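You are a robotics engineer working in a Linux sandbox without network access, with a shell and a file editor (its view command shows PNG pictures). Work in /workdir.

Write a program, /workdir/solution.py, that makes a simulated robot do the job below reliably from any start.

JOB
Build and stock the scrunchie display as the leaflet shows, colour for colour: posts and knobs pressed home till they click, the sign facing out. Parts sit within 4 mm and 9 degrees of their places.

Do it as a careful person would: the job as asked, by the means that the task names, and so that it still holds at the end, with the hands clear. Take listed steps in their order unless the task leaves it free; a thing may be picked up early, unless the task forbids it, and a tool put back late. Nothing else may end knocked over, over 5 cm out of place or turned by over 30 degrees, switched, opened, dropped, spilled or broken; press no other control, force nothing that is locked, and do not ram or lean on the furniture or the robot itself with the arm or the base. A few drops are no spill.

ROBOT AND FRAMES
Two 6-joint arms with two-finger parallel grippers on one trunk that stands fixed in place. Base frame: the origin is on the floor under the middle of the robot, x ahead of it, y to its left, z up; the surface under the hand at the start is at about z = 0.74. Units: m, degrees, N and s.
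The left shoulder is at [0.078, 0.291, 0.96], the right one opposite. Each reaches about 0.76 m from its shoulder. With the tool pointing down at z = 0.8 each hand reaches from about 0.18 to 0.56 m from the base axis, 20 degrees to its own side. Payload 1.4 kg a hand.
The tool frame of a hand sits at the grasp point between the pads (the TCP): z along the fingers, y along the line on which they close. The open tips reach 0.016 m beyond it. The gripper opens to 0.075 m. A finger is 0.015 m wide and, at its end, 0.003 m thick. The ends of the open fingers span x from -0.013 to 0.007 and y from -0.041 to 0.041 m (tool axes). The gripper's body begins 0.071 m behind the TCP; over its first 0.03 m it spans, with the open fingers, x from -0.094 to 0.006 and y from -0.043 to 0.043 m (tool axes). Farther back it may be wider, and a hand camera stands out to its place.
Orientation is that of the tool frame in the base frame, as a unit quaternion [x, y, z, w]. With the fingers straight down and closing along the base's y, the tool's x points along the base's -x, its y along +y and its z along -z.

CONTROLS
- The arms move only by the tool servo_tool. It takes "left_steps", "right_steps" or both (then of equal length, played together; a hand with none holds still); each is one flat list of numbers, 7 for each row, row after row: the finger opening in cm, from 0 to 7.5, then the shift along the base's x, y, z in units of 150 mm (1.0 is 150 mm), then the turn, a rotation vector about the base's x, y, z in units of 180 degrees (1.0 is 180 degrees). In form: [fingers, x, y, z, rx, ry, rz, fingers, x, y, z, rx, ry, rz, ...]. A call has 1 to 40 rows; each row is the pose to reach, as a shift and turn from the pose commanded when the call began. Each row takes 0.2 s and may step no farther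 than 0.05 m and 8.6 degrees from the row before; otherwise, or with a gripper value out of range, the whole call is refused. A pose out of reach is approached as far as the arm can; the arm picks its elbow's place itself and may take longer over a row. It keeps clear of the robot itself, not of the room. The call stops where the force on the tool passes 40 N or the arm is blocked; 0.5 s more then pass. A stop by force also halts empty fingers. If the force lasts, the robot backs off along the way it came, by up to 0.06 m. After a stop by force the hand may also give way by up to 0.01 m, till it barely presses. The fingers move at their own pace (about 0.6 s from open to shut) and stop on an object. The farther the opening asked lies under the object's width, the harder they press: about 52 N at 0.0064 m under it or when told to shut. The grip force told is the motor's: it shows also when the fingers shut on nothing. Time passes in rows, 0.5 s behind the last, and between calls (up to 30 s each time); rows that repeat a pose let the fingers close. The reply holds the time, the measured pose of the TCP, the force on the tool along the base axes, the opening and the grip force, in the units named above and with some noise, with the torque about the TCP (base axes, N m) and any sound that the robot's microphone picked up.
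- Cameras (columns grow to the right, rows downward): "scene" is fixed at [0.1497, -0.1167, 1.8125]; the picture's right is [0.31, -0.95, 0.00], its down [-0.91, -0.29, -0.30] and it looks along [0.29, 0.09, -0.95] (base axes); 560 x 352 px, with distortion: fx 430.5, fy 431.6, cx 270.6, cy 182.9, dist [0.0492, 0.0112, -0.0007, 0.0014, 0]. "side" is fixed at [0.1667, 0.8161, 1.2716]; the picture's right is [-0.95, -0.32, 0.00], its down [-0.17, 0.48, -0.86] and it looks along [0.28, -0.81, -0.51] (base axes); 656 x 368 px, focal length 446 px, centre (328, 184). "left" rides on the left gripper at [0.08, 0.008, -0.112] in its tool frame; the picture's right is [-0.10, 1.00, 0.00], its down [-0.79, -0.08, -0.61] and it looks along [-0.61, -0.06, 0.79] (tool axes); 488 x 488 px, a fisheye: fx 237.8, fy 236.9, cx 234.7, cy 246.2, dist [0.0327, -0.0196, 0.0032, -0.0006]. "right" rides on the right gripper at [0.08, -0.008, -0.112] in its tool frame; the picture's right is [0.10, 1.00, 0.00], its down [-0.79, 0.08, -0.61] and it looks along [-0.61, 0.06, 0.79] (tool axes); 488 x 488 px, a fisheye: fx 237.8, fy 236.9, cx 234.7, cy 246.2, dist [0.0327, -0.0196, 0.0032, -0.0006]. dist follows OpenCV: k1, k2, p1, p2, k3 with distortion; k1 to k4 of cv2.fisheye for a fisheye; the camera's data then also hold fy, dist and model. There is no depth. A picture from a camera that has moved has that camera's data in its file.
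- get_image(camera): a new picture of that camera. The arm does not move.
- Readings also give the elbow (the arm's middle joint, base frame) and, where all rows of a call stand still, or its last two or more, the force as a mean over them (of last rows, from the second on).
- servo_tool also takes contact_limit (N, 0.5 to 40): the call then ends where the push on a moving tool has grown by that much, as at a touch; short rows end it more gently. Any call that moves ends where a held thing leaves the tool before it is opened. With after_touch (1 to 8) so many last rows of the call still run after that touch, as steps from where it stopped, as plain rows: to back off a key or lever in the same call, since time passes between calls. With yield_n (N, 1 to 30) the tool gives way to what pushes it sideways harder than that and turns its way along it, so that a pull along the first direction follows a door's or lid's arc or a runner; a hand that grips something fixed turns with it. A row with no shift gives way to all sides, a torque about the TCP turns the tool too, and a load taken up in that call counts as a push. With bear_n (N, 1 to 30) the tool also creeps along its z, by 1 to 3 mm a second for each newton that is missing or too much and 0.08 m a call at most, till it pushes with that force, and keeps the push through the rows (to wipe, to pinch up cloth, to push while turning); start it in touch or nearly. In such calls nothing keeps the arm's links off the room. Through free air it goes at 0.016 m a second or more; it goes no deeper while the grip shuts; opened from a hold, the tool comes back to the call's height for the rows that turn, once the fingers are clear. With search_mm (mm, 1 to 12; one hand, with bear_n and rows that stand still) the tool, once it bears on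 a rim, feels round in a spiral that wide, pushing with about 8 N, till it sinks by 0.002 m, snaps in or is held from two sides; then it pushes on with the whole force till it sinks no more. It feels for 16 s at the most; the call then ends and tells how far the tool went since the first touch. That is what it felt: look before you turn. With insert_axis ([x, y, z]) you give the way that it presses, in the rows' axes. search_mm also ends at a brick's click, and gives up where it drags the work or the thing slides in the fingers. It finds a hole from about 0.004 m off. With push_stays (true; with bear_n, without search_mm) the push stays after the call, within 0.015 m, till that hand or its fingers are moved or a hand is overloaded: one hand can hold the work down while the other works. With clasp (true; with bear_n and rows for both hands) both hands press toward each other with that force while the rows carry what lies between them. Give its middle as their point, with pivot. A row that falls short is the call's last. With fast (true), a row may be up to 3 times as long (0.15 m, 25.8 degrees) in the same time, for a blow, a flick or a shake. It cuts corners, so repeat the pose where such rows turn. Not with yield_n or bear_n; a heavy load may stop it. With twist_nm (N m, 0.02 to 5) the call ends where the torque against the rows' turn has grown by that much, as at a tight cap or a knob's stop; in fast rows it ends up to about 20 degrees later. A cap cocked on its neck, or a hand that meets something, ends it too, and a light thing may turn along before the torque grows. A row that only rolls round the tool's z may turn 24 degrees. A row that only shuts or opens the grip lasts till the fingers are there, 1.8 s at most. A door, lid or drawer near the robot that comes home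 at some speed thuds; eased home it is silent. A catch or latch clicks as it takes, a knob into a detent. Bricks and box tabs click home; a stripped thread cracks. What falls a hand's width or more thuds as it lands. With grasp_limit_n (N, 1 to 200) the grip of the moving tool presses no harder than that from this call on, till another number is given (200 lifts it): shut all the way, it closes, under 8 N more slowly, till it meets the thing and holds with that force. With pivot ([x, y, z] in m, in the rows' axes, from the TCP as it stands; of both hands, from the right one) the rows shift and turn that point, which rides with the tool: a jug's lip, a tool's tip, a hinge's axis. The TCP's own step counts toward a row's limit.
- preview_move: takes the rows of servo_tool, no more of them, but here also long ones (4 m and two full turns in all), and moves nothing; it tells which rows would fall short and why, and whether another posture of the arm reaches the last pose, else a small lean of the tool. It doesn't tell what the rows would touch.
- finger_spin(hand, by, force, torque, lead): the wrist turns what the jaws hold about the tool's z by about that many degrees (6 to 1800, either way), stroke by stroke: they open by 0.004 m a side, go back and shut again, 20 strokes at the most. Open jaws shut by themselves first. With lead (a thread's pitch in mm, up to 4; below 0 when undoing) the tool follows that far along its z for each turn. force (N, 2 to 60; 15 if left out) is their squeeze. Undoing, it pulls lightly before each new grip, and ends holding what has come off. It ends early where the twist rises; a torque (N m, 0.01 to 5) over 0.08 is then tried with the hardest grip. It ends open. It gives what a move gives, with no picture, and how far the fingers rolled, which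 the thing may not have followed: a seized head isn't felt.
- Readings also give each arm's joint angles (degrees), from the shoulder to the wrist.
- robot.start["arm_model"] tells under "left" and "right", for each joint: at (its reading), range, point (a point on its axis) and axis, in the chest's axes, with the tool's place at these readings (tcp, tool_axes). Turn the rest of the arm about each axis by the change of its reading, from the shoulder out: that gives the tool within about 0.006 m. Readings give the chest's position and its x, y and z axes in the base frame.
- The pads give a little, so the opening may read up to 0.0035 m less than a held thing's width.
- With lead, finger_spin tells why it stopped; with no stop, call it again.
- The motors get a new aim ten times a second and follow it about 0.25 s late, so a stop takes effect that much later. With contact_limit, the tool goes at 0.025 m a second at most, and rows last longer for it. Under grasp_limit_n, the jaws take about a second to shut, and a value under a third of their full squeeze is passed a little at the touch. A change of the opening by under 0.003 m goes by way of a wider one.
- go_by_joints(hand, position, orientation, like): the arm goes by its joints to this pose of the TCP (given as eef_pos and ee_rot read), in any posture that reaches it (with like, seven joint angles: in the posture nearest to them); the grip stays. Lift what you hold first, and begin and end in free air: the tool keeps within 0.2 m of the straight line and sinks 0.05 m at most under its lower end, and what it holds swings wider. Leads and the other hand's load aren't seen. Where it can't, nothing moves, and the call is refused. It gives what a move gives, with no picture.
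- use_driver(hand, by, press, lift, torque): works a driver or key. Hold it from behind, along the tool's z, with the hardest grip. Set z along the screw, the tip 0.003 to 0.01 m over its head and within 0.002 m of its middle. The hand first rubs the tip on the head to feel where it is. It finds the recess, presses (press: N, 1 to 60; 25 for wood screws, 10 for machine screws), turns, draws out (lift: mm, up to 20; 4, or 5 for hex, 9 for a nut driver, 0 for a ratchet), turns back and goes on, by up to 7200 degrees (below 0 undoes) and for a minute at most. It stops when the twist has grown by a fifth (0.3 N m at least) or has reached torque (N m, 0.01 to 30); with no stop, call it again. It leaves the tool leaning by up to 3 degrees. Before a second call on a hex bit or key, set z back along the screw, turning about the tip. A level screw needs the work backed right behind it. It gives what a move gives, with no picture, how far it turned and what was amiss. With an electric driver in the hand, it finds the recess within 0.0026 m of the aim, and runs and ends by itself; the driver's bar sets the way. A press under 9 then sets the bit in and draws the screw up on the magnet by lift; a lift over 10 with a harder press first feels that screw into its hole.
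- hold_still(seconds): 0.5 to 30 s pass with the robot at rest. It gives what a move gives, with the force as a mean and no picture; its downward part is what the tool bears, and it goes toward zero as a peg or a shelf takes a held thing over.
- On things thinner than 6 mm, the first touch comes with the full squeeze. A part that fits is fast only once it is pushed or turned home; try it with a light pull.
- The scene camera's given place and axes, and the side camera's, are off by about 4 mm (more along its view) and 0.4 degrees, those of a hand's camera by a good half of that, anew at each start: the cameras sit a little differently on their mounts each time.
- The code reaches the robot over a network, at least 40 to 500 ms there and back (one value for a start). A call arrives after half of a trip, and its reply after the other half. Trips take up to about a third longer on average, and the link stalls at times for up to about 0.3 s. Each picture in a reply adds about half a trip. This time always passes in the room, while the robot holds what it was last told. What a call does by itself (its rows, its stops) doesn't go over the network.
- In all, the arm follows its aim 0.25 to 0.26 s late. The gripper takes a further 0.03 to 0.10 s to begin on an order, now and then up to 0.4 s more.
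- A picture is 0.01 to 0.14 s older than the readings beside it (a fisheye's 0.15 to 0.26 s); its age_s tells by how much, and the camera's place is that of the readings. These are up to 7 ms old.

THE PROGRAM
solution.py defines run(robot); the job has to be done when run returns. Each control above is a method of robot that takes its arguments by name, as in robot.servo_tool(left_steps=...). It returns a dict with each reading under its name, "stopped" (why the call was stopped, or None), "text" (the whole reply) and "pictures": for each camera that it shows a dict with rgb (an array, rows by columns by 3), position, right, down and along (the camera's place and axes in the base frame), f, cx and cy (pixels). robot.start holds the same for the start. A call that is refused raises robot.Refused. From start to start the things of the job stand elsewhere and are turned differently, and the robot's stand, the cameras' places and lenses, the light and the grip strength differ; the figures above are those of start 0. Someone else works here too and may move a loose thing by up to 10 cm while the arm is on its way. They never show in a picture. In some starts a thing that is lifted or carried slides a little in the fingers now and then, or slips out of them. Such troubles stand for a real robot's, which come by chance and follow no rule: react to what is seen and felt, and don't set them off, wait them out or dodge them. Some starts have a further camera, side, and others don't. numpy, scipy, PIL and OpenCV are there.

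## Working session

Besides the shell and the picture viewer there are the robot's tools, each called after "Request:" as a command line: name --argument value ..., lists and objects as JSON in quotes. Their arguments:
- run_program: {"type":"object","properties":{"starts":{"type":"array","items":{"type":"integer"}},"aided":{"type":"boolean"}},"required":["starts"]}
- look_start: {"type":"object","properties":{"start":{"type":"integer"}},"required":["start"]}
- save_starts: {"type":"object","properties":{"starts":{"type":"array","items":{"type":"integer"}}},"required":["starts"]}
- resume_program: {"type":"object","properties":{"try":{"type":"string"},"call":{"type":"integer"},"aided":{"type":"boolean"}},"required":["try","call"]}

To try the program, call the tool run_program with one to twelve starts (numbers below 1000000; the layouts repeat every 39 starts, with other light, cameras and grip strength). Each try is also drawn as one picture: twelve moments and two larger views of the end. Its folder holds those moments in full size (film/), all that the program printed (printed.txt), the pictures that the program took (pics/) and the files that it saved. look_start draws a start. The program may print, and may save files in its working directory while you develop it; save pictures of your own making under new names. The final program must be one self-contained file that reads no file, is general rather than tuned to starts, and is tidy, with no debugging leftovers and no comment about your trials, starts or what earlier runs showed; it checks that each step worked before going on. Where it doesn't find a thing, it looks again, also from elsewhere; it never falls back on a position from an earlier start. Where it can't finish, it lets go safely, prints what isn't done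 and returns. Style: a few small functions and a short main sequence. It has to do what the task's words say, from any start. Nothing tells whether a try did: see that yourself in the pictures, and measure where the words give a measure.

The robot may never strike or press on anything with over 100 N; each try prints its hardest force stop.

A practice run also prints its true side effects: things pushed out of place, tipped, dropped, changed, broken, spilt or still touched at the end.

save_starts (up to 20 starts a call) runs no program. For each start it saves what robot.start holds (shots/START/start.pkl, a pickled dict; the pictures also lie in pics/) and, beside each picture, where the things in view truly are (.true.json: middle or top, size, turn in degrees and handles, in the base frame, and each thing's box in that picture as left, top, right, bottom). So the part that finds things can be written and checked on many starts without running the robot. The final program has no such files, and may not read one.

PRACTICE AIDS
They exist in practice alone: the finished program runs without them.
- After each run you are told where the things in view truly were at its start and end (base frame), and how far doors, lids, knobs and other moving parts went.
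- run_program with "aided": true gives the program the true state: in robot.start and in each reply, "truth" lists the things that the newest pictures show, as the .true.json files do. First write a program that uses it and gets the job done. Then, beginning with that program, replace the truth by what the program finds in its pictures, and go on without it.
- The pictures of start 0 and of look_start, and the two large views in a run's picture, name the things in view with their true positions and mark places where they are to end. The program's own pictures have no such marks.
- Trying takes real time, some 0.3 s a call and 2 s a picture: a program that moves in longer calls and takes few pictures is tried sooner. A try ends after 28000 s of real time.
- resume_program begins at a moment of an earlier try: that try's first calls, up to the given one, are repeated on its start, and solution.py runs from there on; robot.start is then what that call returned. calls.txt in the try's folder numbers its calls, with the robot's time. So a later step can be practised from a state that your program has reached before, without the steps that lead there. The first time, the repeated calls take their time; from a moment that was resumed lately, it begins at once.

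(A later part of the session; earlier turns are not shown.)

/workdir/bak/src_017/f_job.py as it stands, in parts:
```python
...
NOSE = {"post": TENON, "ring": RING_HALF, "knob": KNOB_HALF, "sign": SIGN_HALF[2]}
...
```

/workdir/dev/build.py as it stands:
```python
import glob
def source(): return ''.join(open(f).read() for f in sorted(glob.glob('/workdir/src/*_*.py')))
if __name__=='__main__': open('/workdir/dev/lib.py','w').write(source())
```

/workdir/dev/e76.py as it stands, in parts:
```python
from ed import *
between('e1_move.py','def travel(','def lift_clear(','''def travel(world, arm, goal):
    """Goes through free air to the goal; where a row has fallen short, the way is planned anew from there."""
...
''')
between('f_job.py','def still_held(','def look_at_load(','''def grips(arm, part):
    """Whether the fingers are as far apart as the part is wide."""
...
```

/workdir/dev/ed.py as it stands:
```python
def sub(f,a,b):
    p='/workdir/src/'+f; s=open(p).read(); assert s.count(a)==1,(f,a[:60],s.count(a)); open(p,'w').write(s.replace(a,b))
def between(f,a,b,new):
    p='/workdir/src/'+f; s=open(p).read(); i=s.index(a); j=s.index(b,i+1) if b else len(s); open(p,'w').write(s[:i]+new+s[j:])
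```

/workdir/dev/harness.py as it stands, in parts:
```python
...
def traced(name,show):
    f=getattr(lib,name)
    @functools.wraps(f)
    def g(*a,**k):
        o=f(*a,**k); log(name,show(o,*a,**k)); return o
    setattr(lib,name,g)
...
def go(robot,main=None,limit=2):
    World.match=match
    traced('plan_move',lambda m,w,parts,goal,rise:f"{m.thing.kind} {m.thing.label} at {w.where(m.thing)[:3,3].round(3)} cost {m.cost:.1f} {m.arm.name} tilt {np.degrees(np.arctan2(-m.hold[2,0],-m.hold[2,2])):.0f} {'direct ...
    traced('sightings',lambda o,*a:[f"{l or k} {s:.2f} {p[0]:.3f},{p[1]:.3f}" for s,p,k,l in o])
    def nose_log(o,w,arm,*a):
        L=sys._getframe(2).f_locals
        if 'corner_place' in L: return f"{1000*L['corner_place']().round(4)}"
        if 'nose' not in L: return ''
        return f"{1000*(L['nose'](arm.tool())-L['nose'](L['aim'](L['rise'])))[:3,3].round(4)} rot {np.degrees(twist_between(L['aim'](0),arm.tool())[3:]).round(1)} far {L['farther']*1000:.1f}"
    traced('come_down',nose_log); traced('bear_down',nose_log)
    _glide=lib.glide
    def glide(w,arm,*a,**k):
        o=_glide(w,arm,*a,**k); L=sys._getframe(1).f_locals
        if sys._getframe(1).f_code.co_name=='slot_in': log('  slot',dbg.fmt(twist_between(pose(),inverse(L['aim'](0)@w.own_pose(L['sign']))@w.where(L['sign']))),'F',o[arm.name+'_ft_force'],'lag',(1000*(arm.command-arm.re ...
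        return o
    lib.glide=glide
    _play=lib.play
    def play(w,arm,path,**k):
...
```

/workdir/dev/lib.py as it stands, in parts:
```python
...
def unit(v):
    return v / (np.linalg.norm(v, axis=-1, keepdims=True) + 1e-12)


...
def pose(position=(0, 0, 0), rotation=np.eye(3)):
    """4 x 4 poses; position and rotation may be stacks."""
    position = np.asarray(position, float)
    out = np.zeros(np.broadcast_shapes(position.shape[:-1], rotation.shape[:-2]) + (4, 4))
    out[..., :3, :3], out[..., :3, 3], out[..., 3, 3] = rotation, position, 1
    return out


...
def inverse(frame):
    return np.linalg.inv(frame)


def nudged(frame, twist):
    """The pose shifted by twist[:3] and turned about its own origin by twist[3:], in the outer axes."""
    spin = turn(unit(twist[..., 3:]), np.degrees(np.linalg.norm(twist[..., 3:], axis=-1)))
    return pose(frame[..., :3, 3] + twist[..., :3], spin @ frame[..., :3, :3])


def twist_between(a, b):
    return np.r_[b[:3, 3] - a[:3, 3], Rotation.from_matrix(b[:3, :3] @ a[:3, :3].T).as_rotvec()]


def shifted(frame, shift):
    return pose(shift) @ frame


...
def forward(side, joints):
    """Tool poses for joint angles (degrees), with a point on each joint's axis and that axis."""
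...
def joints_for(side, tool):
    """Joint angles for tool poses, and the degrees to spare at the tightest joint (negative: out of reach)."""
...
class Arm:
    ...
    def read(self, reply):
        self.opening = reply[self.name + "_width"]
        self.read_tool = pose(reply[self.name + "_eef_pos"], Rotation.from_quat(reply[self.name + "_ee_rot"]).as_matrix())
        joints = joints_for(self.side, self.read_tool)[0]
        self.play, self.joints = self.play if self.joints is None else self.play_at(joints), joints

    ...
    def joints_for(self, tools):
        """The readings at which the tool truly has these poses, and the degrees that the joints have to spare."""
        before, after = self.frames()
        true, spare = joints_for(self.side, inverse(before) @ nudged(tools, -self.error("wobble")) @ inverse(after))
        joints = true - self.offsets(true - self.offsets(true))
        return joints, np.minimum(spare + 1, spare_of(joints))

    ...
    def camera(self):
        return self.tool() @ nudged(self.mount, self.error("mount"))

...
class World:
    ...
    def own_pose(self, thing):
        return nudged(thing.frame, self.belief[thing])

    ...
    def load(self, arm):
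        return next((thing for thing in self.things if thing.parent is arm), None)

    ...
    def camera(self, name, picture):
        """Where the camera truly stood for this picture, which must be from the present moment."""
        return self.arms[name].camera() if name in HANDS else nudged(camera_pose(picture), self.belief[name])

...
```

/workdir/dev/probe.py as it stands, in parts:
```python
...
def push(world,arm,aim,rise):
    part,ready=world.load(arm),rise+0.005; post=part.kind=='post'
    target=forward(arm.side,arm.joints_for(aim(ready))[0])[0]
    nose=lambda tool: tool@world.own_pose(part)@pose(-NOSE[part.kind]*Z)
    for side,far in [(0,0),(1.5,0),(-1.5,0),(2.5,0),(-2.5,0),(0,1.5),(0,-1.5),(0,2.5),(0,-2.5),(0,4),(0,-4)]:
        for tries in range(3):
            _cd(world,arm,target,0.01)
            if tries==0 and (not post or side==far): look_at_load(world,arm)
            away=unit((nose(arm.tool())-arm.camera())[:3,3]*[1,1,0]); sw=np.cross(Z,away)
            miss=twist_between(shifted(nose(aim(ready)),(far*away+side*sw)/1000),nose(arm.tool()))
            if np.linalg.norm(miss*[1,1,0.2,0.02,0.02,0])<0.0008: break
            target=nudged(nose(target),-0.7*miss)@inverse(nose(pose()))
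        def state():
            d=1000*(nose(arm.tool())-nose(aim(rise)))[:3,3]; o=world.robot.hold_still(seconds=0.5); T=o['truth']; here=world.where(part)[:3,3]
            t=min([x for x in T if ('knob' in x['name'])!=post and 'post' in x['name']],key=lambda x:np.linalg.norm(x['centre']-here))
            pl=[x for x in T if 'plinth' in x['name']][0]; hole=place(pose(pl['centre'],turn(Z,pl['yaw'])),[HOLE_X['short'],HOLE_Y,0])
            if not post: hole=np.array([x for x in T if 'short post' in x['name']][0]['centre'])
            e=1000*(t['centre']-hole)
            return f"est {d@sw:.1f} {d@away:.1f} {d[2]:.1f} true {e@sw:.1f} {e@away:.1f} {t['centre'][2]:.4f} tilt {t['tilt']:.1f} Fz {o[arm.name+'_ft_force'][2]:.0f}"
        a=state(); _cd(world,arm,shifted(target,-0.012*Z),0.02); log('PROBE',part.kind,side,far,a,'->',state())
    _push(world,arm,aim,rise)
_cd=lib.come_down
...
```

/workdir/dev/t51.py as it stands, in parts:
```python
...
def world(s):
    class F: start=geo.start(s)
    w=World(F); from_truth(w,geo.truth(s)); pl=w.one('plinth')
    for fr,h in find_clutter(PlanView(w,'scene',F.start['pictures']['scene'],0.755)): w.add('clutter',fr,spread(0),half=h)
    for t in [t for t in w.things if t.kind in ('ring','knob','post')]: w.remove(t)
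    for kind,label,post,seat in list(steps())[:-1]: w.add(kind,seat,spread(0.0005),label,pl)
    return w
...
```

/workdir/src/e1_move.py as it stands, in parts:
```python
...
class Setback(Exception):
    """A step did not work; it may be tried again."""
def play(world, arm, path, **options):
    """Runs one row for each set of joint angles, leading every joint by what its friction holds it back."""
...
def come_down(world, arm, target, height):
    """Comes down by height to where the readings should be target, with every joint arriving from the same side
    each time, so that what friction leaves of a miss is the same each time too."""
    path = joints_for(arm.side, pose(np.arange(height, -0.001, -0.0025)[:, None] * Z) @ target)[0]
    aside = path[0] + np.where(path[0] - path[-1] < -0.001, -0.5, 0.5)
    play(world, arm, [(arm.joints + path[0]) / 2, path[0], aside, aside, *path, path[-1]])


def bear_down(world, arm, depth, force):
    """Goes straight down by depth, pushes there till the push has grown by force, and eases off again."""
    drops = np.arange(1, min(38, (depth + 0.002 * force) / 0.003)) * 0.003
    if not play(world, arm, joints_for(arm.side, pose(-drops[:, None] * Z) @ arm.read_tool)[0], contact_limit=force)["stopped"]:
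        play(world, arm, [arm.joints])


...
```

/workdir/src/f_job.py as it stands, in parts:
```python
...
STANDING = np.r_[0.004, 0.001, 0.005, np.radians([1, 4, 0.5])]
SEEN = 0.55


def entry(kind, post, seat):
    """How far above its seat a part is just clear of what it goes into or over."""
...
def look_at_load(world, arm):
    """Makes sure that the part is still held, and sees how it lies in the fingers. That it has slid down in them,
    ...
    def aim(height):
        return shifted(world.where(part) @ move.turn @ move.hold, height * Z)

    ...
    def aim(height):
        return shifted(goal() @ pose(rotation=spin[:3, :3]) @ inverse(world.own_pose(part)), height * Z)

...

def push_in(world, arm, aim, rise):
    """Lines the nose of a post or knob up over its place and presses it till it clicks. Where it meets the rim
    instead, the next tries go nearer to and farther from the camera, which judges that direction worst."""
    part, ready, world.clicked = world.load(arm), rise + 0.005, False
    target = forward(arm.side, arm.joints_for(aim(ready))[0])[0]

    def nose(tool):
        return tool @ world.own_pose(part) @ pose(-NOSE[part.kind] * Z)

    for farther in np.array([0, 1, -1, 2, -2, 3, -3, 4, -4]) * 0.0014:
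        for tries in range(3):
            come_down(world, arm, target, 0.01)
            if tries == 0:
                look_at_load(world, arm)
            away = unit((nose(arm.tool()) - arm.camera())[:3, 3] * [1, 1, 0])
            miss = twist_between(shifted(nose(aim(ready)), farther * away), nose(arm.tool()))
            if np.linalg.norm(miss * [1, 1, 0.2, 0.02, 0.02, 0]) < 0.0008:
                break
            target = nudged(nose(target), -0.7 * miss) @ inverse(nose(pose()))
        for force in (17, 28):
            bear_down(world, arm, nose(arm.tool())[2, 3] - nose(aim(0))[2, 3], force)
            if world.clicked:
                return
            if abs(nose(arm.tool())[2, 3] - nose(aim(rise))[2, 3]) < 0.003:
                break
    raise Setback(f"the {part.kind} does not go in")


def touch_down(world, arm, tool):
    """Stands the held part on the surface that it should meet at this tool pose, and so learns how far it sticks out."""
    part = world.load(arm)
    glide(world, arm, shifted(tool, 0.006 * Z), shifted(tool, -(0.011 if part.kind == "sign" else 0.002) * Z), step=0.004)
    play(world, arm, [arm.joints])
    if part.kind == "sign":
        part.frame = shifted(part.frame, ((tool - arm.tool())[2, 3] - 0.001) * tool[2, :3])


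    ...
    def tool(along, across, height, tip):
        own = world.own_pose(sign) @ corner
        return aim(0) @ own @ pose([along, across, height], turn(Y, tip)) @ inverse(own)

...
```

```bash
cd /workdir/runs; for r in 036_start107 036_start5; do grep "PROBE\|plan_move\|bear_down\|PRINT" $r/trace.txt | sed 's/PROBE //; s/tilt /t/g; s/ Fz / F/g' | cut -c1-140| head -42; done
```

```text
 34 plan_move post short at [0.671 0.122 0.772] cost 2.6 left t45 direct
 58 post 0 0 est -0.4 0.3 5.3 true 0.5 0.2 0.8210 t1.0 F1 -> est -0.1 0.8 -1.3 true -0.5 0.4 0.8150 t1.0 F4
 64 post 1.5 0 est 1.5 -0.1 4.5 true 2.4 -0.3 0.8210 t1.0 F0 -> est 2.1 3.6 -0.2 true 2.4 3.8 0.8160 t2.0 F3
 70 post -1.5 0 est -0.6 -0.2 4.1 true -0.5 0.4 0.8200 t1.0 F0 -> est -1.1 1.1 -1.0 true -1.2 1.6 0.8150 t1.0 F4
 76 post 2.5 0 est 1.5 -0.4 4.5 true 1.4 -0.1 0.8210 t1.0 F0 -> est 1.9 3.4 -0.3 true 2.4 3.8 0.8160 t1.0 F1
 82 post -2.5 0 est -1.0 0.2 5.5 true -0.5 0.4 0.8220 t1.0 F1 -> est -2.0 3.3 -0.0 true -2.9 3.1 0.8160 t2.0 F2
 87 post 0 1.5 est -0.5 1.4 5.2 true -0.3 1.4 0.8210 t1.0 F0 -> est -0.4 3.8 -0.1 true -0.8 3.6 0.8160 t1.0 F2
 93 post 0 -1.5 est -0.7 -0.6 5.0 true -0.8 -0.5 0.8210 t1.0 F1 -> est -0.1 -0.6 -4.5 true 0.2 -0.8 0.8120 t1.0 F0
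 99 post 0 2.5 est 0.7 1.6 5.2 true 0.7 1.2 0.8210 t1.0 F1 -> est -0.2 6.1 -0.6 true -0.1 6.5 0.8160 t1.0 F2
105 post 0 -2.5 est 0.3 -2.2 4.1 true -0.0 -1.8 0.8210 t1.0 F0 -> est -0.5 -1.0 -6.1 true 0.2 -0.8 0.8100 t1.0 F1
111 post 0 4 est 0.1 2.7 4.1 true 0.2 3.3 0.8200 t1.0 F0 -> est 0.7 8.1 -0.2 true 1.4 8.2 0.8160 t2.0 F3
117 post 0 -4 est -0.2 -3.5 4.6 true 0.7 -3.0 0.8210 t1.0 F0 -> est -0.7 -0.9 -4.6 true -0.8 -0.5 0.8110 t1.0 F1
122 bear_down [ -0.4  -0.5 -16.8] rot [-0.4 -0.3 -0.3] far 0.0
126 plan_move knob None at [ 0.505 -0.171  0.764] cost 3.9 left t42 direct
148 knob 0 0 est 0.2 -0.2 4.1 true 0.0 0.0 0.8510 t2.0 F1 -> est 0.1 -0.0 -2.9 true -0.9 0.4 0.8440 t2.0 F2
155 knob 1.5 0 est 1.6 0.1 4.8 true 0.4 0.9 0.8520 t2.0 F1 -> est 0.7 0.5 -1.9 true 0.4 0.9 0.8450 t2.0 F3
163 knob -1.5 0 est -0.4 -0.2 5.4 true -0.9 0.4 0.8520 t2.0 F0 -> est -1.2 0.2 -2.4 true -0.9 0.4 0.8440 t2.0 F3
171 knob 2.5 0 est 1.8 0.3 5.0 true 1.3 0.5 0.8520 t1.0 F1 -> est 3.0 2.9 -0.1 true 2.5 3.2 0.8460 t2.0 F3
179 knob -2.5 0 est -1.2 -0.0 5.6 true -1.8 0.8 0.8520 t2.0 F-0 -> est -1.5 2.5 -0.8 true -2.8 3.4 0.8460 t2.0 F2
187 knob 0 1.5 est -0.1 1.1 4.5 true -0.5 1.3 0.8510 t2.0 F1 -> est 0.0 4.1 -0.6 true -0.2 4.5 0.8460 t2.0 F4
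195 knob 0 -1.5 est -0.4 -1.4 5.4 true -0.4 -0.9 0.8520 t1.0 F1 -> est -0.4 0.2 -2.3 true 0.0 0.0 0.8440 t1.0 F2
203 knob 0 2.5 est 0.7 1.7 5.3 true 0.8 1.8 0.8520 t2.0 F0 -> est 1.0 5.5 -0.7 true 0.2 5.4 0.8460 t2.0 F3
211 knob 0 -2.5 est -0.5 -1.3 5.1 true -0.4 -0.9 0.8520 t1.0 F0 -> est 0.4 0.0 -2.0 true 0.0 0.0 0.8450 t2.0 F1
219 knob 0 4 est -0.3 3.1 5.1 true -0.6 3.6 0.8510 t1.0 F-0 -> est 0.9 6.6 -0.5 true 1.1 7.2 0.8460 t2.0 F3
227 knob 0 -4 est 0.1 -3.5 5.2 true 0.6 -3.6 0.8520 t2.0 F1 -> est 0.4 0.0 -1.4 true 0.0 0.0 0.8450 t2.0 F2
232 bear_down [-0.5 -0.9 -9.3] rot [-0.5 -0.4 -0.1] far 0.0
 34 plan_move post short at [0.523 0.069 0.772] cost 2.7 left t45 direct
 58 post 0 0 est 0.0 -0.9 3.9 true 0.6 0.8 0.8200 t0.0 F0 -> est -0.5 0.8 -0.9 true -0.3 1.4 0.8150 t1.0 F8
 64 post 1.5 0 est 1.8 0.2 4.6 true 1.9 1.1 0.8210 t0.0 F0 -> est 1.8 5.2 -0.1 true 2.5 5.6 0.8160 t1.0 F3
 70 post -1.5 0 est -1.5 0.7 5.2 true -1.1 1.9 0.8210 t0.0 F0 -> est -1.1 5.4 0.0 true -0.6 6.4 0.8160 t1.0 F3
 76 post 2.5 0 est 1.2 -0.0 5.4 true 1.9 1.1 0.8210 t1.0 F0 -> est 2.4 6.2 -0.2 true 3.0 6.4 0.8160 t1.0 F4
 82 post -2.5 0 est -0.6 0.4 4.9 true -0.3 1.4 0.8210 t0.0 F1 -> est -1.8 5.7 -0.0 true -1.4 6.9 0.8160 t1.0 F3
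 88 post 0 1.5 est -1.0 1.4 5.2 true 0.3 2.2 0.8210 t0.0 F1 -> est 0.7 7.7 -0.2 true 1.9 8.3 0.8160 t1.0 F3
 94 post 0 -1.5 est -0.3 -1.2 5.8 true 0.0 0.0 0.8220 t0.0 F1 -> est 0.1 -0.9 -5.4 true 0.6 0.8 0.8100 t0.0 F1
 99 post 0 2.5 est 0.0 2.0 5.4 true 0.8 3.1 0.8210 t0.0 F1 -> est 0.5 7.1 -0.1 true 1.9 8.3 0.8160 t1.0 F4
105 post 0 -2.5 est -0.0 -1.9 4.9 true 0.8 -0.6 0.8210 t0.0 F1 -> est 0.2 -1.3 -6.8 true 0.0 0.0 0.8090 t0.0 F1
111 post 0 4 est 0.3 3.7 5.0 true 0.5 4.4 0.8210 t0.0 F1 -> est 0.1 10.3 -0.0 true 1.4 11.1 0.8160 t2.0 F4
117 post 0 -4 est -0.1 -4.3 5.3 true 0.6 -2.8 0.8210 t1.0 F1 -> est 0.0 -1.4 -4.4 true 0.8 -0.6 0.8110 t0.0 F1
123 bear_down [ -0.9   0.5 -17.3] rot [-0.1 -0.2 -0.3] far 0.0
127 plan_move knob None at [ 0.31  -0.138  0.764] cost 2.9 left t22 direct
147 knob 0 0 est 0.6 -0.2 4.4 true 0.7 0.7 0.8510 t4.0 F1 -> est 0.9 -1.0 -8.0 true 0.7 -0.7 0.8390 t4.0 F2
154 knob 1.5 0 est 0.8 0.1 5.2 true 0.7 0.7 0.8520 t4.0 F1 -> est 1.1 0.0 -1.9 true 1.4 0.0 0.8440 t5.0 F3
162 knob -1.5 0 est -1.0 -0.4 4.9 true -1.4 1.4 0.8510 t4.0 F1 -> est -0.9 -0.3 -0.3 true -1.4 1.4 0.8460 t4.0 F5
170 knob 2.5 0 est 2.0 0.9 4.0 true 2.1 2.2 0.8500 t4.0 F0 -> est 2.2 -0.1 -1.1 true 2.1 0.7 0.8450 t4.0 F3
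178 knob -2.5 0 est -1.6 -0.9 4.1 true -2.1 0.7 0.8500 t4.0 F1 -> est -2.2 0.4 0.5 true -2.9 2.8 0.8470 t5.0 F5
186 knob 0 1.5 est -0.3 2.6 5.5 true -0.1 4.2 0.8510 t4.0 F0 -> est -0.0 1.2 -0.0 true 0.6 3.5 0.8460 t4.0 F6
194 knob 0 -1.5 est 0.2 -1.5 4.6 true 0.7 0.7 0.8500 t4.0 F1 -> est 0.3 -1.4 -6.7 true 0.7 0.7 0.8390 t4.0 F1
201 knob 0 2.5 est 0.0 1.9 4.8 true -0.8 3.5 0.8500 t4.0 F1 -> est 0.6 2.2 0.4 true -0.1 4.2 0.8460 t4.0 F6
209 knob 0 -2.5 est 0.4 -2.4 5.1 true 0.0 0.0 0.8510 t4.0 F1 -> est 0.7 -2.2 -3.2 true 0.7 0.7 0.8430 t4.0 F1
217 knob 0 4 est -0.0 2.8 4.8 true -0.8 4.9 0.8500 t4.0 F0 -> est 0.2 4.2 0.4 true 0.6 6.4 0.8460 t4.0 F6
225 knob 0 -4 est 0.2 -4.8 4.5 true 0.7 -2.1 0.8500 t5.0 F-1 -> est 0.5 -1.6 -1.5 true 0.7 0.7 0.8440 t4.0 F3
229 bear_down [-2.2  1.9  0.2] rot [0.2 0.2 0.3] far 0.0
233 bear_down [-1.8  1.1 -0.3] rot [ 0.   0.4 -0.2] far 1.4
239 bear_down [-2.   1.7  0. ] rot [0.4 0.2 0.1] far -1.4
245 bear_down [-0.1  0.3  1.5] rot [ 0.3  0.9 -0. ] far 2.8
251 bear_down [-2.3  1.8  0.3] rot [ 0.2 -0.  -0.2] far -2.8
257 bear_down [ 3.  -2.7  0.9] rot [-0.4 -0.2  0. ] far 4.2
263 bear_down [-7.6  3.6  1.9] rot [ 0.3  1.  -0. ] far -4.2
269 bear_down [ 4.6 -2.2  0.9] rot [ 0.  -0.2 -0. ] far 5.6
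275 bear_down [-6.9  4.8  2.2] rot [0.4 0.6 0.2] far -5.6
275 PRINT Setback: the knob does not go in
315 plan_move knob None at [0.236 0.089 0.764] cost 3.2 right t22 direct
337 knob 0 0 est -0.1 0.1 4.8 true -0.2 1.4 0.8500 t1.0 F0 -> est 0.3 -0.9 -3.0 true -0.8 0.6 0.8430 t1.0 F1
345 knob 1.5 0 est 0.6 -0.6 3.3 true 0.6 0.8 0.8490 t1.0 F-0 -> est 0.8 0.8 -0.1 true 0.4 2.2 0.8460 t1.0 F3
353 knob -1.5 0 est -0.4 0.2 5.1 true -1.6 1.2 0.8510 t1.0 F1 -> est -1.2 0.4 -0.2 true -3.8 1.6 0.8460 t1.0 F4
361 knob 2.5 0 est 1.2 0.4 4.1 true 1.2 1.6 0.8500 t1.0 F0 -> est 1.7 0.1 -0.0 true 2.6 1.8 0.8460 t1.0 F3
369 knob -2.5 0 est -1.6 -0.4 4.8 true -3.0 1.0 0.8510 t1.0 F0 -> est -2.3 0.6 -0.3 true -3.8 1.6 0.8460 t1.0 F4
377 knob 0 1.5 est 0.2 1.5 5.9 true 0.4 2.2 0.8520 t1.0 F0 -> est -0.9 2.5 -0.4 true -0.6 4.2 0.8460 t1.0 F3
```

```bash
cd /workdir/dev; export OMP_NUM_THREADS=1 OPENBLAS_NUM_THREADS=1; python - <<'E'
from ed import *
between('f_job.py','def push_in','def touch_down','''def push_in(world, arm, aim, rise):
    """Sets the nose of a post or knob down just short of its place, feels forward till it sinks in and presses it till
    it clicks. Further tries start nearer to and farther from the camera, which judges that direction worst."""
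    part, ready, world.clicked = world.load(arm), rise + 0.005, False
    target = forward(arm.side, arm.joints_for(aim(ready))[0])[0]

    def nose(tool):
        return tool @ world.own_pose(part) @ pose(-NOSE[part.kind] * Z)

    for misses, short in enumerate((0.003, 0.006, 0, 0.003, 0.008, -0.002)):
        for tries in range(3):
            come_down(world, arm, target, 0.01)
            if tries == 0:
                look_at_load(world, arm)
            away = unit((nose(arm.tool()) - arm.camera())[:3, 3] * [1, 1, 0])
            miss = twist_between(shifted(nose(aim(ready)), -short * away), nose(arm.tool()))
            if np.linalg.norm(miss * [1, 1, 0.2, 0.02, 0.02, 0]) < 0.001:
                break
            target = nudged(nose(target), -0.7 * miss) @ inverse(nose(pose()))
        feel_forward(world, arm, target, away)
        for force in (17, 28):
            if nose(arm.tool())[2, 3] < nose(aim(rise - 0.003))[2, 3] or misses > 2 and force == 17:
                bear_down(world, arm, nose(arm.tool())[2, 3] - nose(aim(0))[2, 3], force)
            if world.clicked:
                return
    raise Setback(f"the {part.kind} does not go in")


''')
sub('e1_move.py','def bear_down','''def feel_forward(world, arm, start, way):
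    """From where the readings are start, bears lightly on what is just below and creeps along way, from side to side."""
    share = np.linspace(0, 1, 25)[:, None]
    shifts = -(0.007 + 0.008 * share) * Z + 0.003 * share * way + 0.0025 * np.sin(8 * np.pi * share) * np.cross(Z, way)
    path = joints_for(arm.side, pose(np.vstack([-0.0035 * Z, shifts])) @ start)[0]
    play(world, arm, [*path, path[-1]])


def bear_down''')
s=open('probe.py').read()
s=s.replace("[(0,0),(1.5,0),(-1.5,0),(2.5,0),(-2.5,0),(0,1.5),(0,-1.5),(0,2.5),(0,-2.5),(0,4),(0,-4)]","[(0,0),(2.5,0),(-2.5,0),(0,2.5),(0,-2.5),(2,2),(-2,-2),(0,4.5),(0,-4.5)]").replace("(far*away","((far-3)*away").replace("_cd(world,arm,shifted(target,-0.012*Z),0.02)","lib.feel_forward(world,arm,target,away)").replace("else 22","else 15").replace("main,2)","main,1)")
open('probe.py','w').write(s)
E
python build.py
```

```text
(no output)
```

Request:
run_program --starts '[107,5]' --aided true

```text
start 107: the program ran to its end; ended at 250 s after 110 calls; force stops 0; side effects: stand post short is still touched; picture: runs/037_start107/film.png
truly, at the start (base frame, m): display plinth middle [0.497, 0.184, 0.766], turned 179.0 degrees; pink sample scrunchie middle [0.4, 0.399, 0.762], turned 86.0 degrees; green sample scrunchie middle [0.377, -0.093, 0.762], turned -180.0 degrees; green sample scrunchie middle [0.389, 0.027, 0.762], turned -151.0 degrees; cream sample scrunchie middle [0.596, 0.03, 0.762], turned 9.0 degrees; pink sample scrunchie middle [0.712, 0.379, 0.762], turned 29.0 degrees; gold sample scrunchie middle [0.482, -0.07, 0.762], turned 42.0 degrees; gold sample scrunchie middle [0.507, 0.397, 0.762], turned 143.0 degrees; green sample scrunchie middle [0.677, -0.229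, 0.762], turned -34.0 degrees; cream sample scrunchie middle [0.517, 0.488, 0.75], turned 39.0 degrees; name sign middle [0.667, -0.045, 0.778], turned -90.0 degrees; short post middle [0.667, 0.12, 0.79], turned -90.0 degrees; post knob middle [0.575, -0.227, 0.764], turned -33.0 degrees; tall post middle [0.667, 0.06, 0.81], turned -90.0 degrees; post knob middle [0.504, -0.174, 0.764], turned -157.0 degrees; medium post middle [0.667, 0.18, 0.8], turned -90.0 degrees
truly, at the end (base frame, m): display plinth middle [0.497, 0.184, 0.766], turned 179.0 degrees; pink sample scrunchie middle [0.4, 0.399, 0.762], turned 86.0 degrees; green sample scrunchie middle [0.377, -0.093, 0.762], turned -180.0 degrees; green sample scrunchie middle [0.389, 0.027, 0.762], turned -151.0 degrees; cream sample scrunchie middle [0.596, 0.03, 0.762], turned 9.0 degrees; pink sample scrunchie middle [0.712, 0.379, 0.762], turned 29.0 degrees; gold sample scrunchie middle [0.482, -0.07, 0.762], turned 42.0 degrees; gold sample scrunchie middle [0.507, 0.397, 0.762], turned 143.0 degrees; green sample scrunchie middle [0.677, -0.229, 0.762], turned -34.0 degrees; cream sample scrunchie middle [0.517, 0.488, 0.75], turned 39.0 degrees; name sign middle [0.667, -0.045, 0.778], turned -90.0 degrees; short post middle [0.576, 0.166, 0.82], turned -87.0 degrees; post knob middle [0.575, -0.227, 0.764], turned -33.0 degrees; tall post middle [0.667, 0.06, 0.81], turned -90.0 degrees; post knob middle [0.504, -0.174, 0.764], turned -157.0 degrees; medium post middle [0.667, 0.18, 0.8], turned -90.0 degrees
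Traceback (most recent call last):
  File "/workdir/dev/harness.py", line 81, in go
    try: (main or lib.run)(Spy(robot))
         ~~~~~~~~~~~~~~~~~^^^^^^^^^^^^
  File "/workdir/dev/probe.py", line 37, in main
    lib.attempt(w,lib.fit,*S_[0]); lib.attempt(w,lib.fit,*S_[12])
    ~~~~~~~~~~~^^^^^^^^^^^^^^^^^^
  File "/workdir/dev/lib.py", line 1666, in attempt
    action(world, *arguments)
    ~~~~~~^^^^^^^^^^^^^^^^^^^
  File "/workdir/dev/lib.py", line 1636, in fit
    (slot_in if kind == "sign" else push_in)(world, arm, aim, rise)
    ~~~~~~~~~~~~~~~~~~~~~~~~~~~~~~~~~~~~~~~~^^^^^^^^^^^^^^^^^^^^^^^
  File "/workdir/dev/probe.py", line 25, in push
    _push(world,arm,aim,rise)
    ~~~~~^^^^^^^^^^^^^^^^^^^^
  File "/workdir/dev/lib.py", line 1490, in push_in
    come_down(world, arm, target, 0.01)
    ~~~~~~~~~^^^^^^^^^^^^^^^^^^^^^^^^^^
  File "/workdir/dev/harness.py", line 49, in g
    o=f(*a,**k); log(name,show(o,*a,**k)); return o
                          ~~~~^^^^^^^^^^
  File "/workdir/dev/harness.py", line 60, in nose_log
    return f"{1000*(L['nose'](arm.tool())-L['nose'](L['aim'](L['rise'])))[:3,3].round(4)} rot {np.degrees(twist_between(L['aim'](0),arm.tool())[3:]).round(1)} far {L['farther']*1000:.1f}"
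                                                                                                                                                                    ~^^^^^^^^^^^
KeyError: "local variable ''farther'' is not defined"
calls 110 real 374

start 5: the program ran to its end; ended at 270 s after 110 calls; force stops 0; side effects: stand post short is still touched; picture: runs/037_start5/film.png
truly, at the start (base frame, m): display plinth middle [0.372, 0.03, 0.766], turned -90.0 degrees; pink sample scrunchie middle [0.501, 0.351, 0.762], turned 0.0 degrees; green sample scrunchie middle [0.391, -0.174, 0.762], turned 36.0 degrees; green sample scrunchie middle [0.382, 0.408, 0.756], turned 175.0 degrees; cream sample scrunchie middle [0.313, -0.356, 0.754], turned 127.0 degrees; pink sample scrunchie middle [0.285, 0.418, 0.75], turned 139.0 degrees; gold sample scrunchie middle [0.226, -0.056, 0.762], turned -43.0 degrees; gold sample scrunchie middle [0.416, 0.285, 0.762], turned 28.0 degrees; green sample scrunchie middle [0.528, -0.302, 0.762], turned 172.0 degrees; cream sample scrunchie middle [0.539, 0.211, 0.762], turned 86.0 degrees; name sign middle [0.517, -0.095, 0.778], turned -90.0 degrees; short post middle [0.517, 0.07, 0.79], turned -90.0 degrees; post knob middle [0.231, 0.089, 0.764], turned 167.0 degrees; tall post middle [0.517, 0.01, 0.81], turned -90.0 degrees; post knob middle [0.304, -0.139, 0.764], turned -84.0 degrees; medium post middle [0.517, 0.13, 0.8], turned -90.0 degrees
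truly, at the end (base frame, m): display plinth middle [0.372, 0.03, 0.766], turned -90.0 degrees; pink sample scrunchie middle [0.501, 0.351, 0.762], turned 0.0 degrees; green sample scrunchie middle [0.391, -0.174, 0.762], turned 36.0 degrees; green sample scrunchie middle [0.382, 0.409, 0.756], turned 175.0 degrees; cream sample scrunchie middle [0.313, -0.356, 0.754], turned 127.0 degrees; pink sample scrunchie middle [0.285, 0.418, 0.75], turned 139.0 degrees; gold sample scrunchie middle [0.226, -0.056, 0.762], turned -43.0 degrees; gold sample scrunchie middle [0.416, 0.285, 0.762], turned 28.0 degrees; green sample scrunchie middle [0.528, -0.302, 0.762], turned 172.0 degrees; cream sample scrunchie middle [0.539, 0.211, 0.762], turned 86.0 degrees; name sign middle [0.517, -0.095, 0.778], turned -90.0 degrees; short post middle [0.387, 0.11, 0.819], turned -107.0 degrees; post knob middle [0.231, 0.089, 0.764], turned 167.0 degrees; tall post middle [0.517, 0.01, 0.81], turned -90.0 degrees; post knob middle [0.304, -0.139, 0.764], turned -84.0 degrees; medium post middle [0.517, 0.13, 0.8], turned -90.0 degrees
Traceback (most recent call last):
  File "/workdir/dev/harness.py", line 81, in go
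    try: (main or lib.run)(Spy(robot))
         ~~~~~~~~~~~~~~~~~^^^^^^^^^^^^
  File "/workdir/dev/probe.py", line 37, in main
    lib.attempt(w,lib.fit,*S_[0]); lib.attempt(w,lib.fit,*S_[12])
    ~~~~~~~~~~~^^^^^^^^^^^^^^^^^^
  File "/workdir/dev/lib.py", line 1666, in attempt
    action(world, *arguments)
    ~~~~~~^^^^^^^^^^^^^^^^^^^
  File "/workdir/dev/lib.py", line 1636, in fit
    (slot_in if kind == "sign" else push_in)(world, arm, aim, rise)
    ~~~~~~~~~~~~~~~~~~~~~~~~~~~~~~~~~~~~~~~~^^^^^^^^^^^^^^^^^^^^^^^
  File "/workdir/dev/probe.py", line 25, in push
    _push(world,arm,aim,rise)
    ~~~~~^^^^^^^^^^^^^^^^^^^^
  File "/workdir/dev/lib.py", line 1490, in push_in
    come_down(world, arm, target, 0.01)
    ~~~~~~~~~^^^^^^^^^^^^^^^^^^^^^^^^^^
  File "/workdir/dev/harness.py", line 49, in g
    o=f(*a,**k); log(name,show(o,*a,**k)); return o
                          ~~~~^^^^^^^^^^
  File "/workdir/dev/harness.py", line 60, in nose_log
    return f"{1000*(L['nose'](arm.tool())-L['nose'](L['aim'](L['rise'])))[:3,3].round(4)} rot {np.degrees(twist_between(L['aim'](0),arm.tool())[3:]).round(1)} far {L['farther']*1000:.1f}"
                                                                                                                                                                    ~^^^^^^^^^^^
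KeyError: "local variable ''farther'' is not defined"
calls 110 real 407
```

```bash
cd /workdir/runs; for r in 037_start107 037_start5; do grep "PROBE\|plan_move\|bear_down\|PRINT" $r/trace.txt | sed 's/PROBE //; s/tilt /t/g; s/ Fz / F/g' | cut -c1-140| head -30; done
```

```text
 34 plan_move post short at [0.671 0.122 0.772] cost 2.6 left t45 direct
 58 post 0 0 est -0.8 -3.0 4.4 true -0.3 -2.7 0.8210 t1.0 F1 -> est 0.7 7.0 -0.4 true 1.9 6.0 0.8160 t3.0 F2
 63 post 2.5 0 est 1.7 -3.1 4.9 true 1.7 -3.2 0.8210 t1.0 F1 -> est 2.4 6.2 -0.1 true 3.8 5.6 0.8160 t3.0 F2
 69 post -2.5 0 est -1.5 -2.5 5.2 true -1.2 -2.5 0.8210 t1.0 F0 -> est -1.2 -0.0 -2.3 true -0.8 -0.5 0.8140 t2.0 F2
 75 post 0 2.5 est -1.3 -0.9 4.8 true -1.0 -1.5 0.8210 t1.0 F1 -> est -0.6 1.1 -1.7 true -0.5 0.4 0.8150 t1.0 F4
 81 post 0 -2.5 est 0.0 -5.3 4.9 true 0.3 -4.9 0.8210 t1.0 F-1 -> est -0.2 4.7 -0.5 true 1.4 4.1 0.8160 t2.0 F2
 89 post 2 2 est 1.6 -1.7 4.8 true 2.2 -1.2 0.8200 t1.0 F0 -> est 2.7 9.5 0.3 true 3.5 8.7 0.8160 t3.0 F2
 97 post -2 -2 est -1.2 -5.2 4.6 true -1.7 -4.4 0.8210 t1.0 F0 -> est 0.3 -0.8 -8.7 true -0.8 -0.5 0.8070 t2.0 F1
103 post 0 4.5 est 0.1 1.3 5.1 true -0.3 1.4 0.8210 t1.0 F1 -> est 1.5 11.3 0.1 true 2.0 11.1 0.8160 t3.0 F2
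109 post 0 -4.5 est 0.4 -7.1 5.8 true -0.2 -6.8 0.8220 t1.0 F1 -> est -0.5 -0.6 -7.0 true -0.8 -0.5 0.8090 t2.0 F1
 34 plan_move post short at [0.523 0.069 0.772] cost 2.7 left t45 direct
 57 post 0 0 est -0.4 -3.0 4.2 true 0.5 -2.8 0.8210 t1.0 F1 -> est 0.5 -0.5 -11.1 true 0.6 0.8 0.8050 t1.0 F1
 63 post 2.5 0 est 1.7 -3.5 4.1 true 1.9 -2.5 0.8200 t1.0 F0 -> est 4.4 9.6 -0.1 true 4.7 8.9 0.8160 t2.0 F4
 69 post -2.5 0 est -2.1 -3.5 4.9 true -2.5 -1.9 0.8210 t1.0 F1 -> est -0.1 -0.5 -10.4 true 0.0 0.0 0.8050 t0.0 F1
 75 post 0 2.5 est -0.0 -0.6 4.6 true 0.0 0.0 0.8200 t1.0 F-1 -> est 0.8 11.8 -0.3 true 1.4 11.1 0.8160 t2.0 F2
 81 post 0 -2.5 est -0.5 -4.8 5.4 true -0.6 -4.4 0.8220 t1.0 F1 -> est 0.7 -0.7 -9.1 true 0.0 0.0 0.8070 t1.0 F0
 89 post 2 2 est 1.2 -1.3 4.7 true 1.7 -1.1 0.8200 t0.0 F1 -> est 3.2 11.4 0.4 true 3.7 10.8 0.8160 t2.0 F3
 97 post -2 -2 est -1.4 -4.1 5.0 true -1.7 -2.5 0.8200 t0.0 F0 -> est 0.1 -0.8 -8.3 true 0.0 0.0 0.8070 t1.0 F1
103 post 0 4.5 est -0.3 2.0 4.7 true -0.6 2.8 0.8200 t1.0 F1 -> est 0.9 14.4 0.6 true 1.4 14.7 0.8160 t3.0 F3
109 post 0 -4.5 est -0.2 -6.8 4.6 true -0.3 -5.8 0.8200 t1.0 F0 -> est -0.4 -1.4 -8.4 true -0.6 -0.8 0.8070 t1.0 F1
```

```bash
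cd /workdir/dev; export OMP_NUM_THREADS=1 OPENBLAS_NUM_THREADS=1; python - <<'E'
from ed import *
between('f_job.py','def push_in','def touch_down','''def push_in(world, arm, aim, rise):
    """Sets the nose of a post or knob down just short of its place, feels forward till it sinks in and presses it till
    it clicks. Pressing on the rim would turn a knob in the fingers, so that is left to the last tries."""
    part, ready, rim, world.clicked = world.load(arm), rise + 0.005, rise, False
    target = forward(arm.side, arm.joints_for(aim(ready))[0])[0]

    def nose(tool):
        return tool @ world.own_pose(part) @ pose(-NOSE[part.kind] * Z)

    def height():
        return (nose(arm.tool()) - nose(aim(0)))[2, 3]

    for misses, (short, aside) in enumerate(PASSES):
        for tries in range(3):
            come_down(world, arm, target, 0.01)
            if tries == 0:
                look_at_load(world, arm)
            away = unit((nose(arm.tool()) - arm.camera())[:3, 3] * [1, 1, 0])
            miss = twist_between(shifted(nose(aim(ready)), aside * np.cross(Z, away) - short * away), nose(arm.tool()))
            if np.linalg.norm(miss * [1, 1, 0.2, 0.02, 0.02, 0]) < 0.0008:
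                break
            target = nudged(nose(target), -0.7 * miss) @ inverse(nose(pose()))
        feel_forward(world, arm, target, away)
        rim = max(rim, height())
        for force in (17, 28):
            if height() < rim - 0.0013 or misses >= len(PASSES) - 2 and force == 17:
                bear_down(world, arm, height(), force)
            if world.clicked:
                return
    raise Setback(f"the {part.kind} does not go in")


''')
sub('f_job.py','SEEN = 0.55\n','''SEEN = 0.55
# Where the passes of a nose that feels for its place begin: how far short of it, seen from the camera, and how far aside.
PASSES = np.array([(2.5, 0), (2.5, 1.4), (2.5, -1.4), (6, 0), (-1, 0), (4, 2.6), (4, -2.6), (2, 0), (4, 0)]) / 1000
''')
between('e1_move.py','def feel_forward','def bear_down','''def feel_forward(world, arm, start, way):
    """From where the readings are start, bears lightly on what lies 5 mm below and creeps along way and back."""
    share = np.linspace(0, 1, 16)[:, None]
    shifts = np.vstack([-0.0025 * Z, 0.0035 * np.sin(1.5 * np.pi * share) * way - (0.006 + 0.009 * share) * Z])
    path = joints_for(arm.side, pose(shifts) @ start)[0]
    play(world, arm, [*path, path[-1]])


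''')
s=open('probe.py').read()
s=s.replace("[(0,0),(2.5,0),(-2.5,0),(0,2.5),(0,-2.5),(2,2),(-2,-2),(0,4.5),(0,-4.5)]","([(0,0),(1.5,0),(-1.5,0),(0,2.5),(0,-2.5)] if post else [(0,0),(1.5,0),(-1.5,0),(0,2),(0,-2),(0,3.5),(0,-3.5),(0,0)])").replace("(far-3)","(far-2.5)")
open('probe.py','w').write(s)
s=open('harness.py').read()
s=s.replace(" far {L['farther']*1000:.1f}"," pass {L.get('misses')}").replace("traced('bear_down',nose_log)","traced('bear_down',nose_log); traced('feel_forward',nose_log)").replace("if 'nose' not in L: return ''","if 'nose' not in L or 'misses' not in L: return ''")
open('harness.py','w').write(s)
E
python build.py
```

```text
(no output)
```

Request:
run_program --starts '[107,5]' --aided true

```text
start 107: the program ran to its end; ended at 198 s after 96 calls; force stops 0; side effects: none; picture: runs/038_start107/film.png
truly, at the start (base frame, m): display plinth middle [0.497, 0.184, 0.766], turned 179.0 degrees; pink sample scrunchie middle [0.4, 0.399, 0.762], turned 86.0 degrees; green sample scrunchie middle [0.377, -0.093, 0.762], turned -180.0 degrees; green sample scrunchie middle [0.389, 0.027, 0.762], turned -151.0 degrees; cream sample scrunchie middle [0.596, 0.03, 0.762], turned 9.0 degrees; pink sample scrunchie middle [0.712, 0.379, 0.762], turned 29.0 degrees; gold sample scrunchie middle [0.482, -0.07, 0.762], turned 42.0 degrees; gold sample scrunchie middle [0.507, 0.397, 0.762], turned 143.0 degrees; green sample scrunchie middle [0.677, -0.229, 0.762], turned -34.0 degrees; cream sample scrunchie middle [0.517, 0.488, 0.75], turned 39.0 degrees; name sign middle [0.667, -0.045, 0.778], turned -90.0 degrees; short post middle [0.667, 0.12, 0.79], turned -90.0 degrees; post knob middle [0.575, -0.227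, 0.764], turned -33.0 degrees; tall post middle [0.667, 0.06, 0.81], turned -90.0 degrees; post knob middle [0.504, -0.174, 0.764], turned -157.0 degrees; medium post middle [0.667, 0.18, 0.8], turned -90.0 degrees
truly, at the end (base frame, m): display plinth middle [0.497, 0.184, 0.766], turned 179.0 degrees; pink sample scrunchie middle [0.4, 0.399, 0.762], turned 86.0 degrees; green sample scrunchie middle [0.377, -0.093, 0.762], turned -180.0 degrees; green sample scrunchie middle [0.389, 0.027, 0.762], turned -151.0 degrees; cream sample scrunchie middle [0.596, 0.03, 0.762], turned 9.0 degrees; pink sample scrunchie middle [0.712, 0.379, 0.762], turned 29.0 degrees; gold sample scrunchie middle [0.482, -0.07, 0.762], turned 42.0 degrees; gold sample scrunchie middle [0.507, 0.397, 0.762], turned 143.0 degrees; green sample scrunchie middle [0.677, -0.229, 0.762], turned -34.0 degrees; cream sample scrunchie middle [0.517, 0.488, 0.75], turned 39.0 degrees; name sign middle [0.667, -0.045, 0.778], turned -90.0 degrees; short post middle [0.577, 0.167, 0.798], turned -88.0 degrees; post knob middle [0.575, -0.227, 0.764], turned -33.0 degrees; tall post middle [0.667, 0.06, 0.81], turned -90.0 degrees; post knob middle [0.529, -0.223, 0.764], turned -158.0 degrees; medium post middle [0.667, 0.18, 0.8], turned -90.0 degrees
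96 Setback: the knob is not where it was
calls 96 real 298

start 5: the program ran to its end; ended at 402 s after 184 calls; force stops 0; side effects: none; picture: runs/038_start5/film.png
truly, at the start (base frame, m): display plinth middle [0.372, 0.03, 0.766], turned -90.0 degrees; pink sample scrunchie middle [0.501, 0.351, 0.762], turned 0.0 degrees; green sample scrunchie middle [0.391, -0.174, 0.762], turned 36.0 degrees; green sample scrunchie middle [0.382, 0.408, 0.756], turned 175.0 degrees; cream sample scrunchie middle [0.313, -0.356, 0.754], turned 127.0 degrees; pink sample scrunchie middle [0.285, 0.418, 0.75], turned 139.0 degrees; gold sample scrunchie middle [0.226, -0.056, 0.762], turned -43.0 degrees; gold sample scrunchie middle [0.416, 0.285, 0.762], turned 28.0 degrees; green sample scrunchie middle [0.528, -0.302, 0.762], turned 172.0 degrees; cream sample scrunchie middle [0.539, 0.211, 0.762], turned 86.0 degrees; name sign middle [0.517, -0.095, 0.778], turned -90.0 degrees; short post middle [0.517, 0.07, 0.79], turned -90.0 degrees; post knob middle [0.231, 0.089, 0.764], turned 167.0 degrees; tall post middle [0.517, 0.01, 0.81], turned -90.0 degrees; post knob middle [0.304, -0.139, 0.764], turned -84.0 degrees; medium post middle [0.517, 0.13, 0.8], turned -90.0 degrees
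truly, at the end (base frame, m): display plinth middle [0.372, 0.03, 0.766], turned -90.0 degrees; pink sample scrunchie middle [0.501, 0.351, 0.762], turned 0.0 degrees; green sample scrunchie middle [0.391, -0.174, 0.762], turned 36.0 degrees; green sample scrunchie middle [0.382, 0.409, 0.756], turned 175.0 degrees; cream sample scrunchie middle [0.313, -0.356, 0.754], turned 127.0 degrees; pink sample scrunchie middle [0.285, 0.418, 0.75], turned 139.0 degrees; gold sample scrunchie middle [0.226, -0.056, 0.762], turned -43.0 degrees; gold sample scrunchie middle [0.416, 0.285, 0.762], turned 28.0 degrees; green sample scrunchie middle [0.528, -0.302, 0.762], turned 172.0 degrees; cream sample scrunchie middle [0.539, 0.211, 0.762], turned 86.0 degrees; name sign middle [0.517, -0.095, 0.778], turned -90.0 degrees; short post middle [0.387, 0.11, 0.798], turned -108.0 degrees; post knob middle [0.231, 0.089, 0.764], turned 167.0 degrees; tall post middle [0.517, 0.01, 0.81], turned -90.0 degrees; post knob middle [0.387, 0.11, 0.837], turned -55.0 degrees; medium post middle [0.517, 0.13, 0.8], turned -90.0 degrees
calls 184 real 670
```

```bash
cd /workdir/runs; for r in 038_start107 038_start5; do grep "PROBE\|plan_move\|bear_down\|PRINT\|feel_forward \[" $r/trace.txt | sed 's/PROBE //; s/tilt /t/g; s/ Fz / F/g' | cut -c1-140| head -30; done
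```

```text
 34 plan_move post short at [0.671 0.122 0.772] cost 2.6 left t45 direct
 57 post 0 0 est -0.5 -1.9 4.8 true -1.0 -1.5 0.8210 t1.0 F2 -> est -0.8 -0.4 -5.9 true 0.2 -0.8 0.8100 t2.0 F-0
 63 post 1.5 0 est 1.1 -2.3 5.0 true 0.9 -2.0 0.8220 t1.0 F0 -> est 1.2 3.9 -0.1 true 2.2 2.8 0.8160 t2.0 F2
 69 post -1.5 0 est -2.1 -3.3 4.8 true -1.5 -3.4 0.8210 t0.0 F1 -> est -0.3 2.4 -0.2 true -0.3 1.4 0.8160 t2.0 F1
 75 post 0 2.5 est 1.2 0.5 5.8 true 0.5 0.2 0.8220 t1.0 F0 -> est -2.0 -0.5 -4.5 true 0.2 -0.8 0.8110 t1.0 F1
 81 post 0 -2.5 est 0.1 -4.7 4.6 true -0.8 -4.7 0.8210 t1.0 F0 -> est -0.6 -0.9 -3.0 true -0.0 -1.8 0.8130 t2.0 F0
 85 feel_forward [-1.2 -0.8 -9. ] rot [-0.4 -0.6 -0.3] pass 0
 86 bear_down [ -0.2  -0.4 -17.1] rot [-0.5 -1.  -0.2] pass 0
 90 plan_move knob None at [ 0.505 -0.171  0.764] cost 3.8 left t42 direct
 96 PRINT Setback: the knob is not where it was
 34 plan_move post short at [0.523 0.069 0.772] cost 2.7 left t45 direct
 57 post 0 0 est -0.5 -2.3 3.9 true -0.6 -0.8 0.8200 t0.0 F1 -> est -0.1 -1.9 -7.1 true 0.3 -1.4 0.8090 t1.0 F1
 62 post 1.5 0 est 1.7 -2.8 5.2 true 1.1 -1.9 0.8210 t0.0 F-0 -> est 2.3 4.2 -0.4 true 2.8 4.2 0.8160 t3.0 F4
 68 post -1.5 0 est -0.2 -3.0 4.9 true -1.1 -1.7 0.8200 t0.0 F0 -> est -0.6 0.7 -1.4 true -0.8 0.6 0.8150 t2.0 F7
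 74 post 0 2.5 est 0.0 -0.4 4.8 true 0.0 0.0 0.8210 t0.0 F1 -> est -0.3 7.8 -0.1 true 0.5 8.0 0.8160 t3.0 F3
 80 post 0 -2.5 est -0.4 -4.3 4.9 true -0.0 -3.6 0.8210 t0.0 F0 -> est -0.3 -1.9 -4.5 true 0.3 -1.4 0.8110 t1.0 F0
 84 feel_forward [-1.5  1.7 -8.8] rot [-0.6 -0.4  0.1] pass 0
 85 bear_down [  0.5   0.2 -17.2] rot [-1.2 -1.4 -0.3] pass 0
 89 plan_move knob None at [ 0.31  -0.138  0.764] cost 3.0 left t15 direct
110 knob 0 0 est -0.1 -2.7 3.2 true -0.6 -0.8 0.8490 t1.0 F0 -> est 0.2 -2.2 -7.2 true 0.0 0.0 0.8380 t2.0 F1
117 knob 1.5 0 est 1.3 -2.4 5.0 true 1.6 -1.1 0.8510 t1.0 F0 -> est 2.5 2.1 0.2 true 2.3 3.3 0.8460 t2.0 F5
125 knob -1.5 0 est -0.9 -1.8 4.3 true -2.2 0.3 0.8500 t1.0 F1 -> est -0.2 -2.0 -6.9 true 0.0 0.0 0.8380 t2.0 F1
133 knob 0 2 est 0.3 -0.7 4.4 true -0.3 1.4 0.8490 t1.0 F-0 -> est 0.7 -2.4 -6.8 true 0.0 0.0 0.8390 t2.0 F2
141 knob 0 -2 est 0.3 -4.2 5.3 true -0.3 -2.2 0.8510 t1.0 F1 -> est 0.6 -2.5 -7.3 true 0.0 0.0 0.8370 t2.0 F-1
149 knob 0 3.5 est 0.5 0.3 4.6 true 0.3 2.2 0.8490 t1.0 F1 -> est 0.7 3.0 0.8 true -0.2 5.0 0.8460 t2.0 F4
157 knob 0 -3.5 est 0.3 -5.1 5.3 true 0.5 -2.8 0.8510 t1.0 F1 -> est 0.1 -2.8 -6.9 true -0.6 -0.8 0.8380 t2.0 F1
165 knob 0 0 est 0.3 -2.6 4.5 true -0.6 -0.8 0.8490 t1.0 F1 -> est 0.4 -2.6 -6.6 true 0.0 0.0 0.8380 t1.0 F2
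171 feel_forward [-1.7  2.2 -6.7] rot [-0.3 -0.9  0.4] pass 0
172 bear_down [-2.   2.2 -6.9] rot [-0.3 -0.8  0.3] pass 0
173 bear_down [-2.5  2.4 -7.2] rot [-0.6 -1.1  0.4] pass 0
179 feel_forward [-1.5  1.8 -7.8] rot [-0.9 -0.7  0.2] pass 1
180 bear_down [-1.7  1.5 -7.6] rot [-0.7 -0.3 -0.1] pass 1
```

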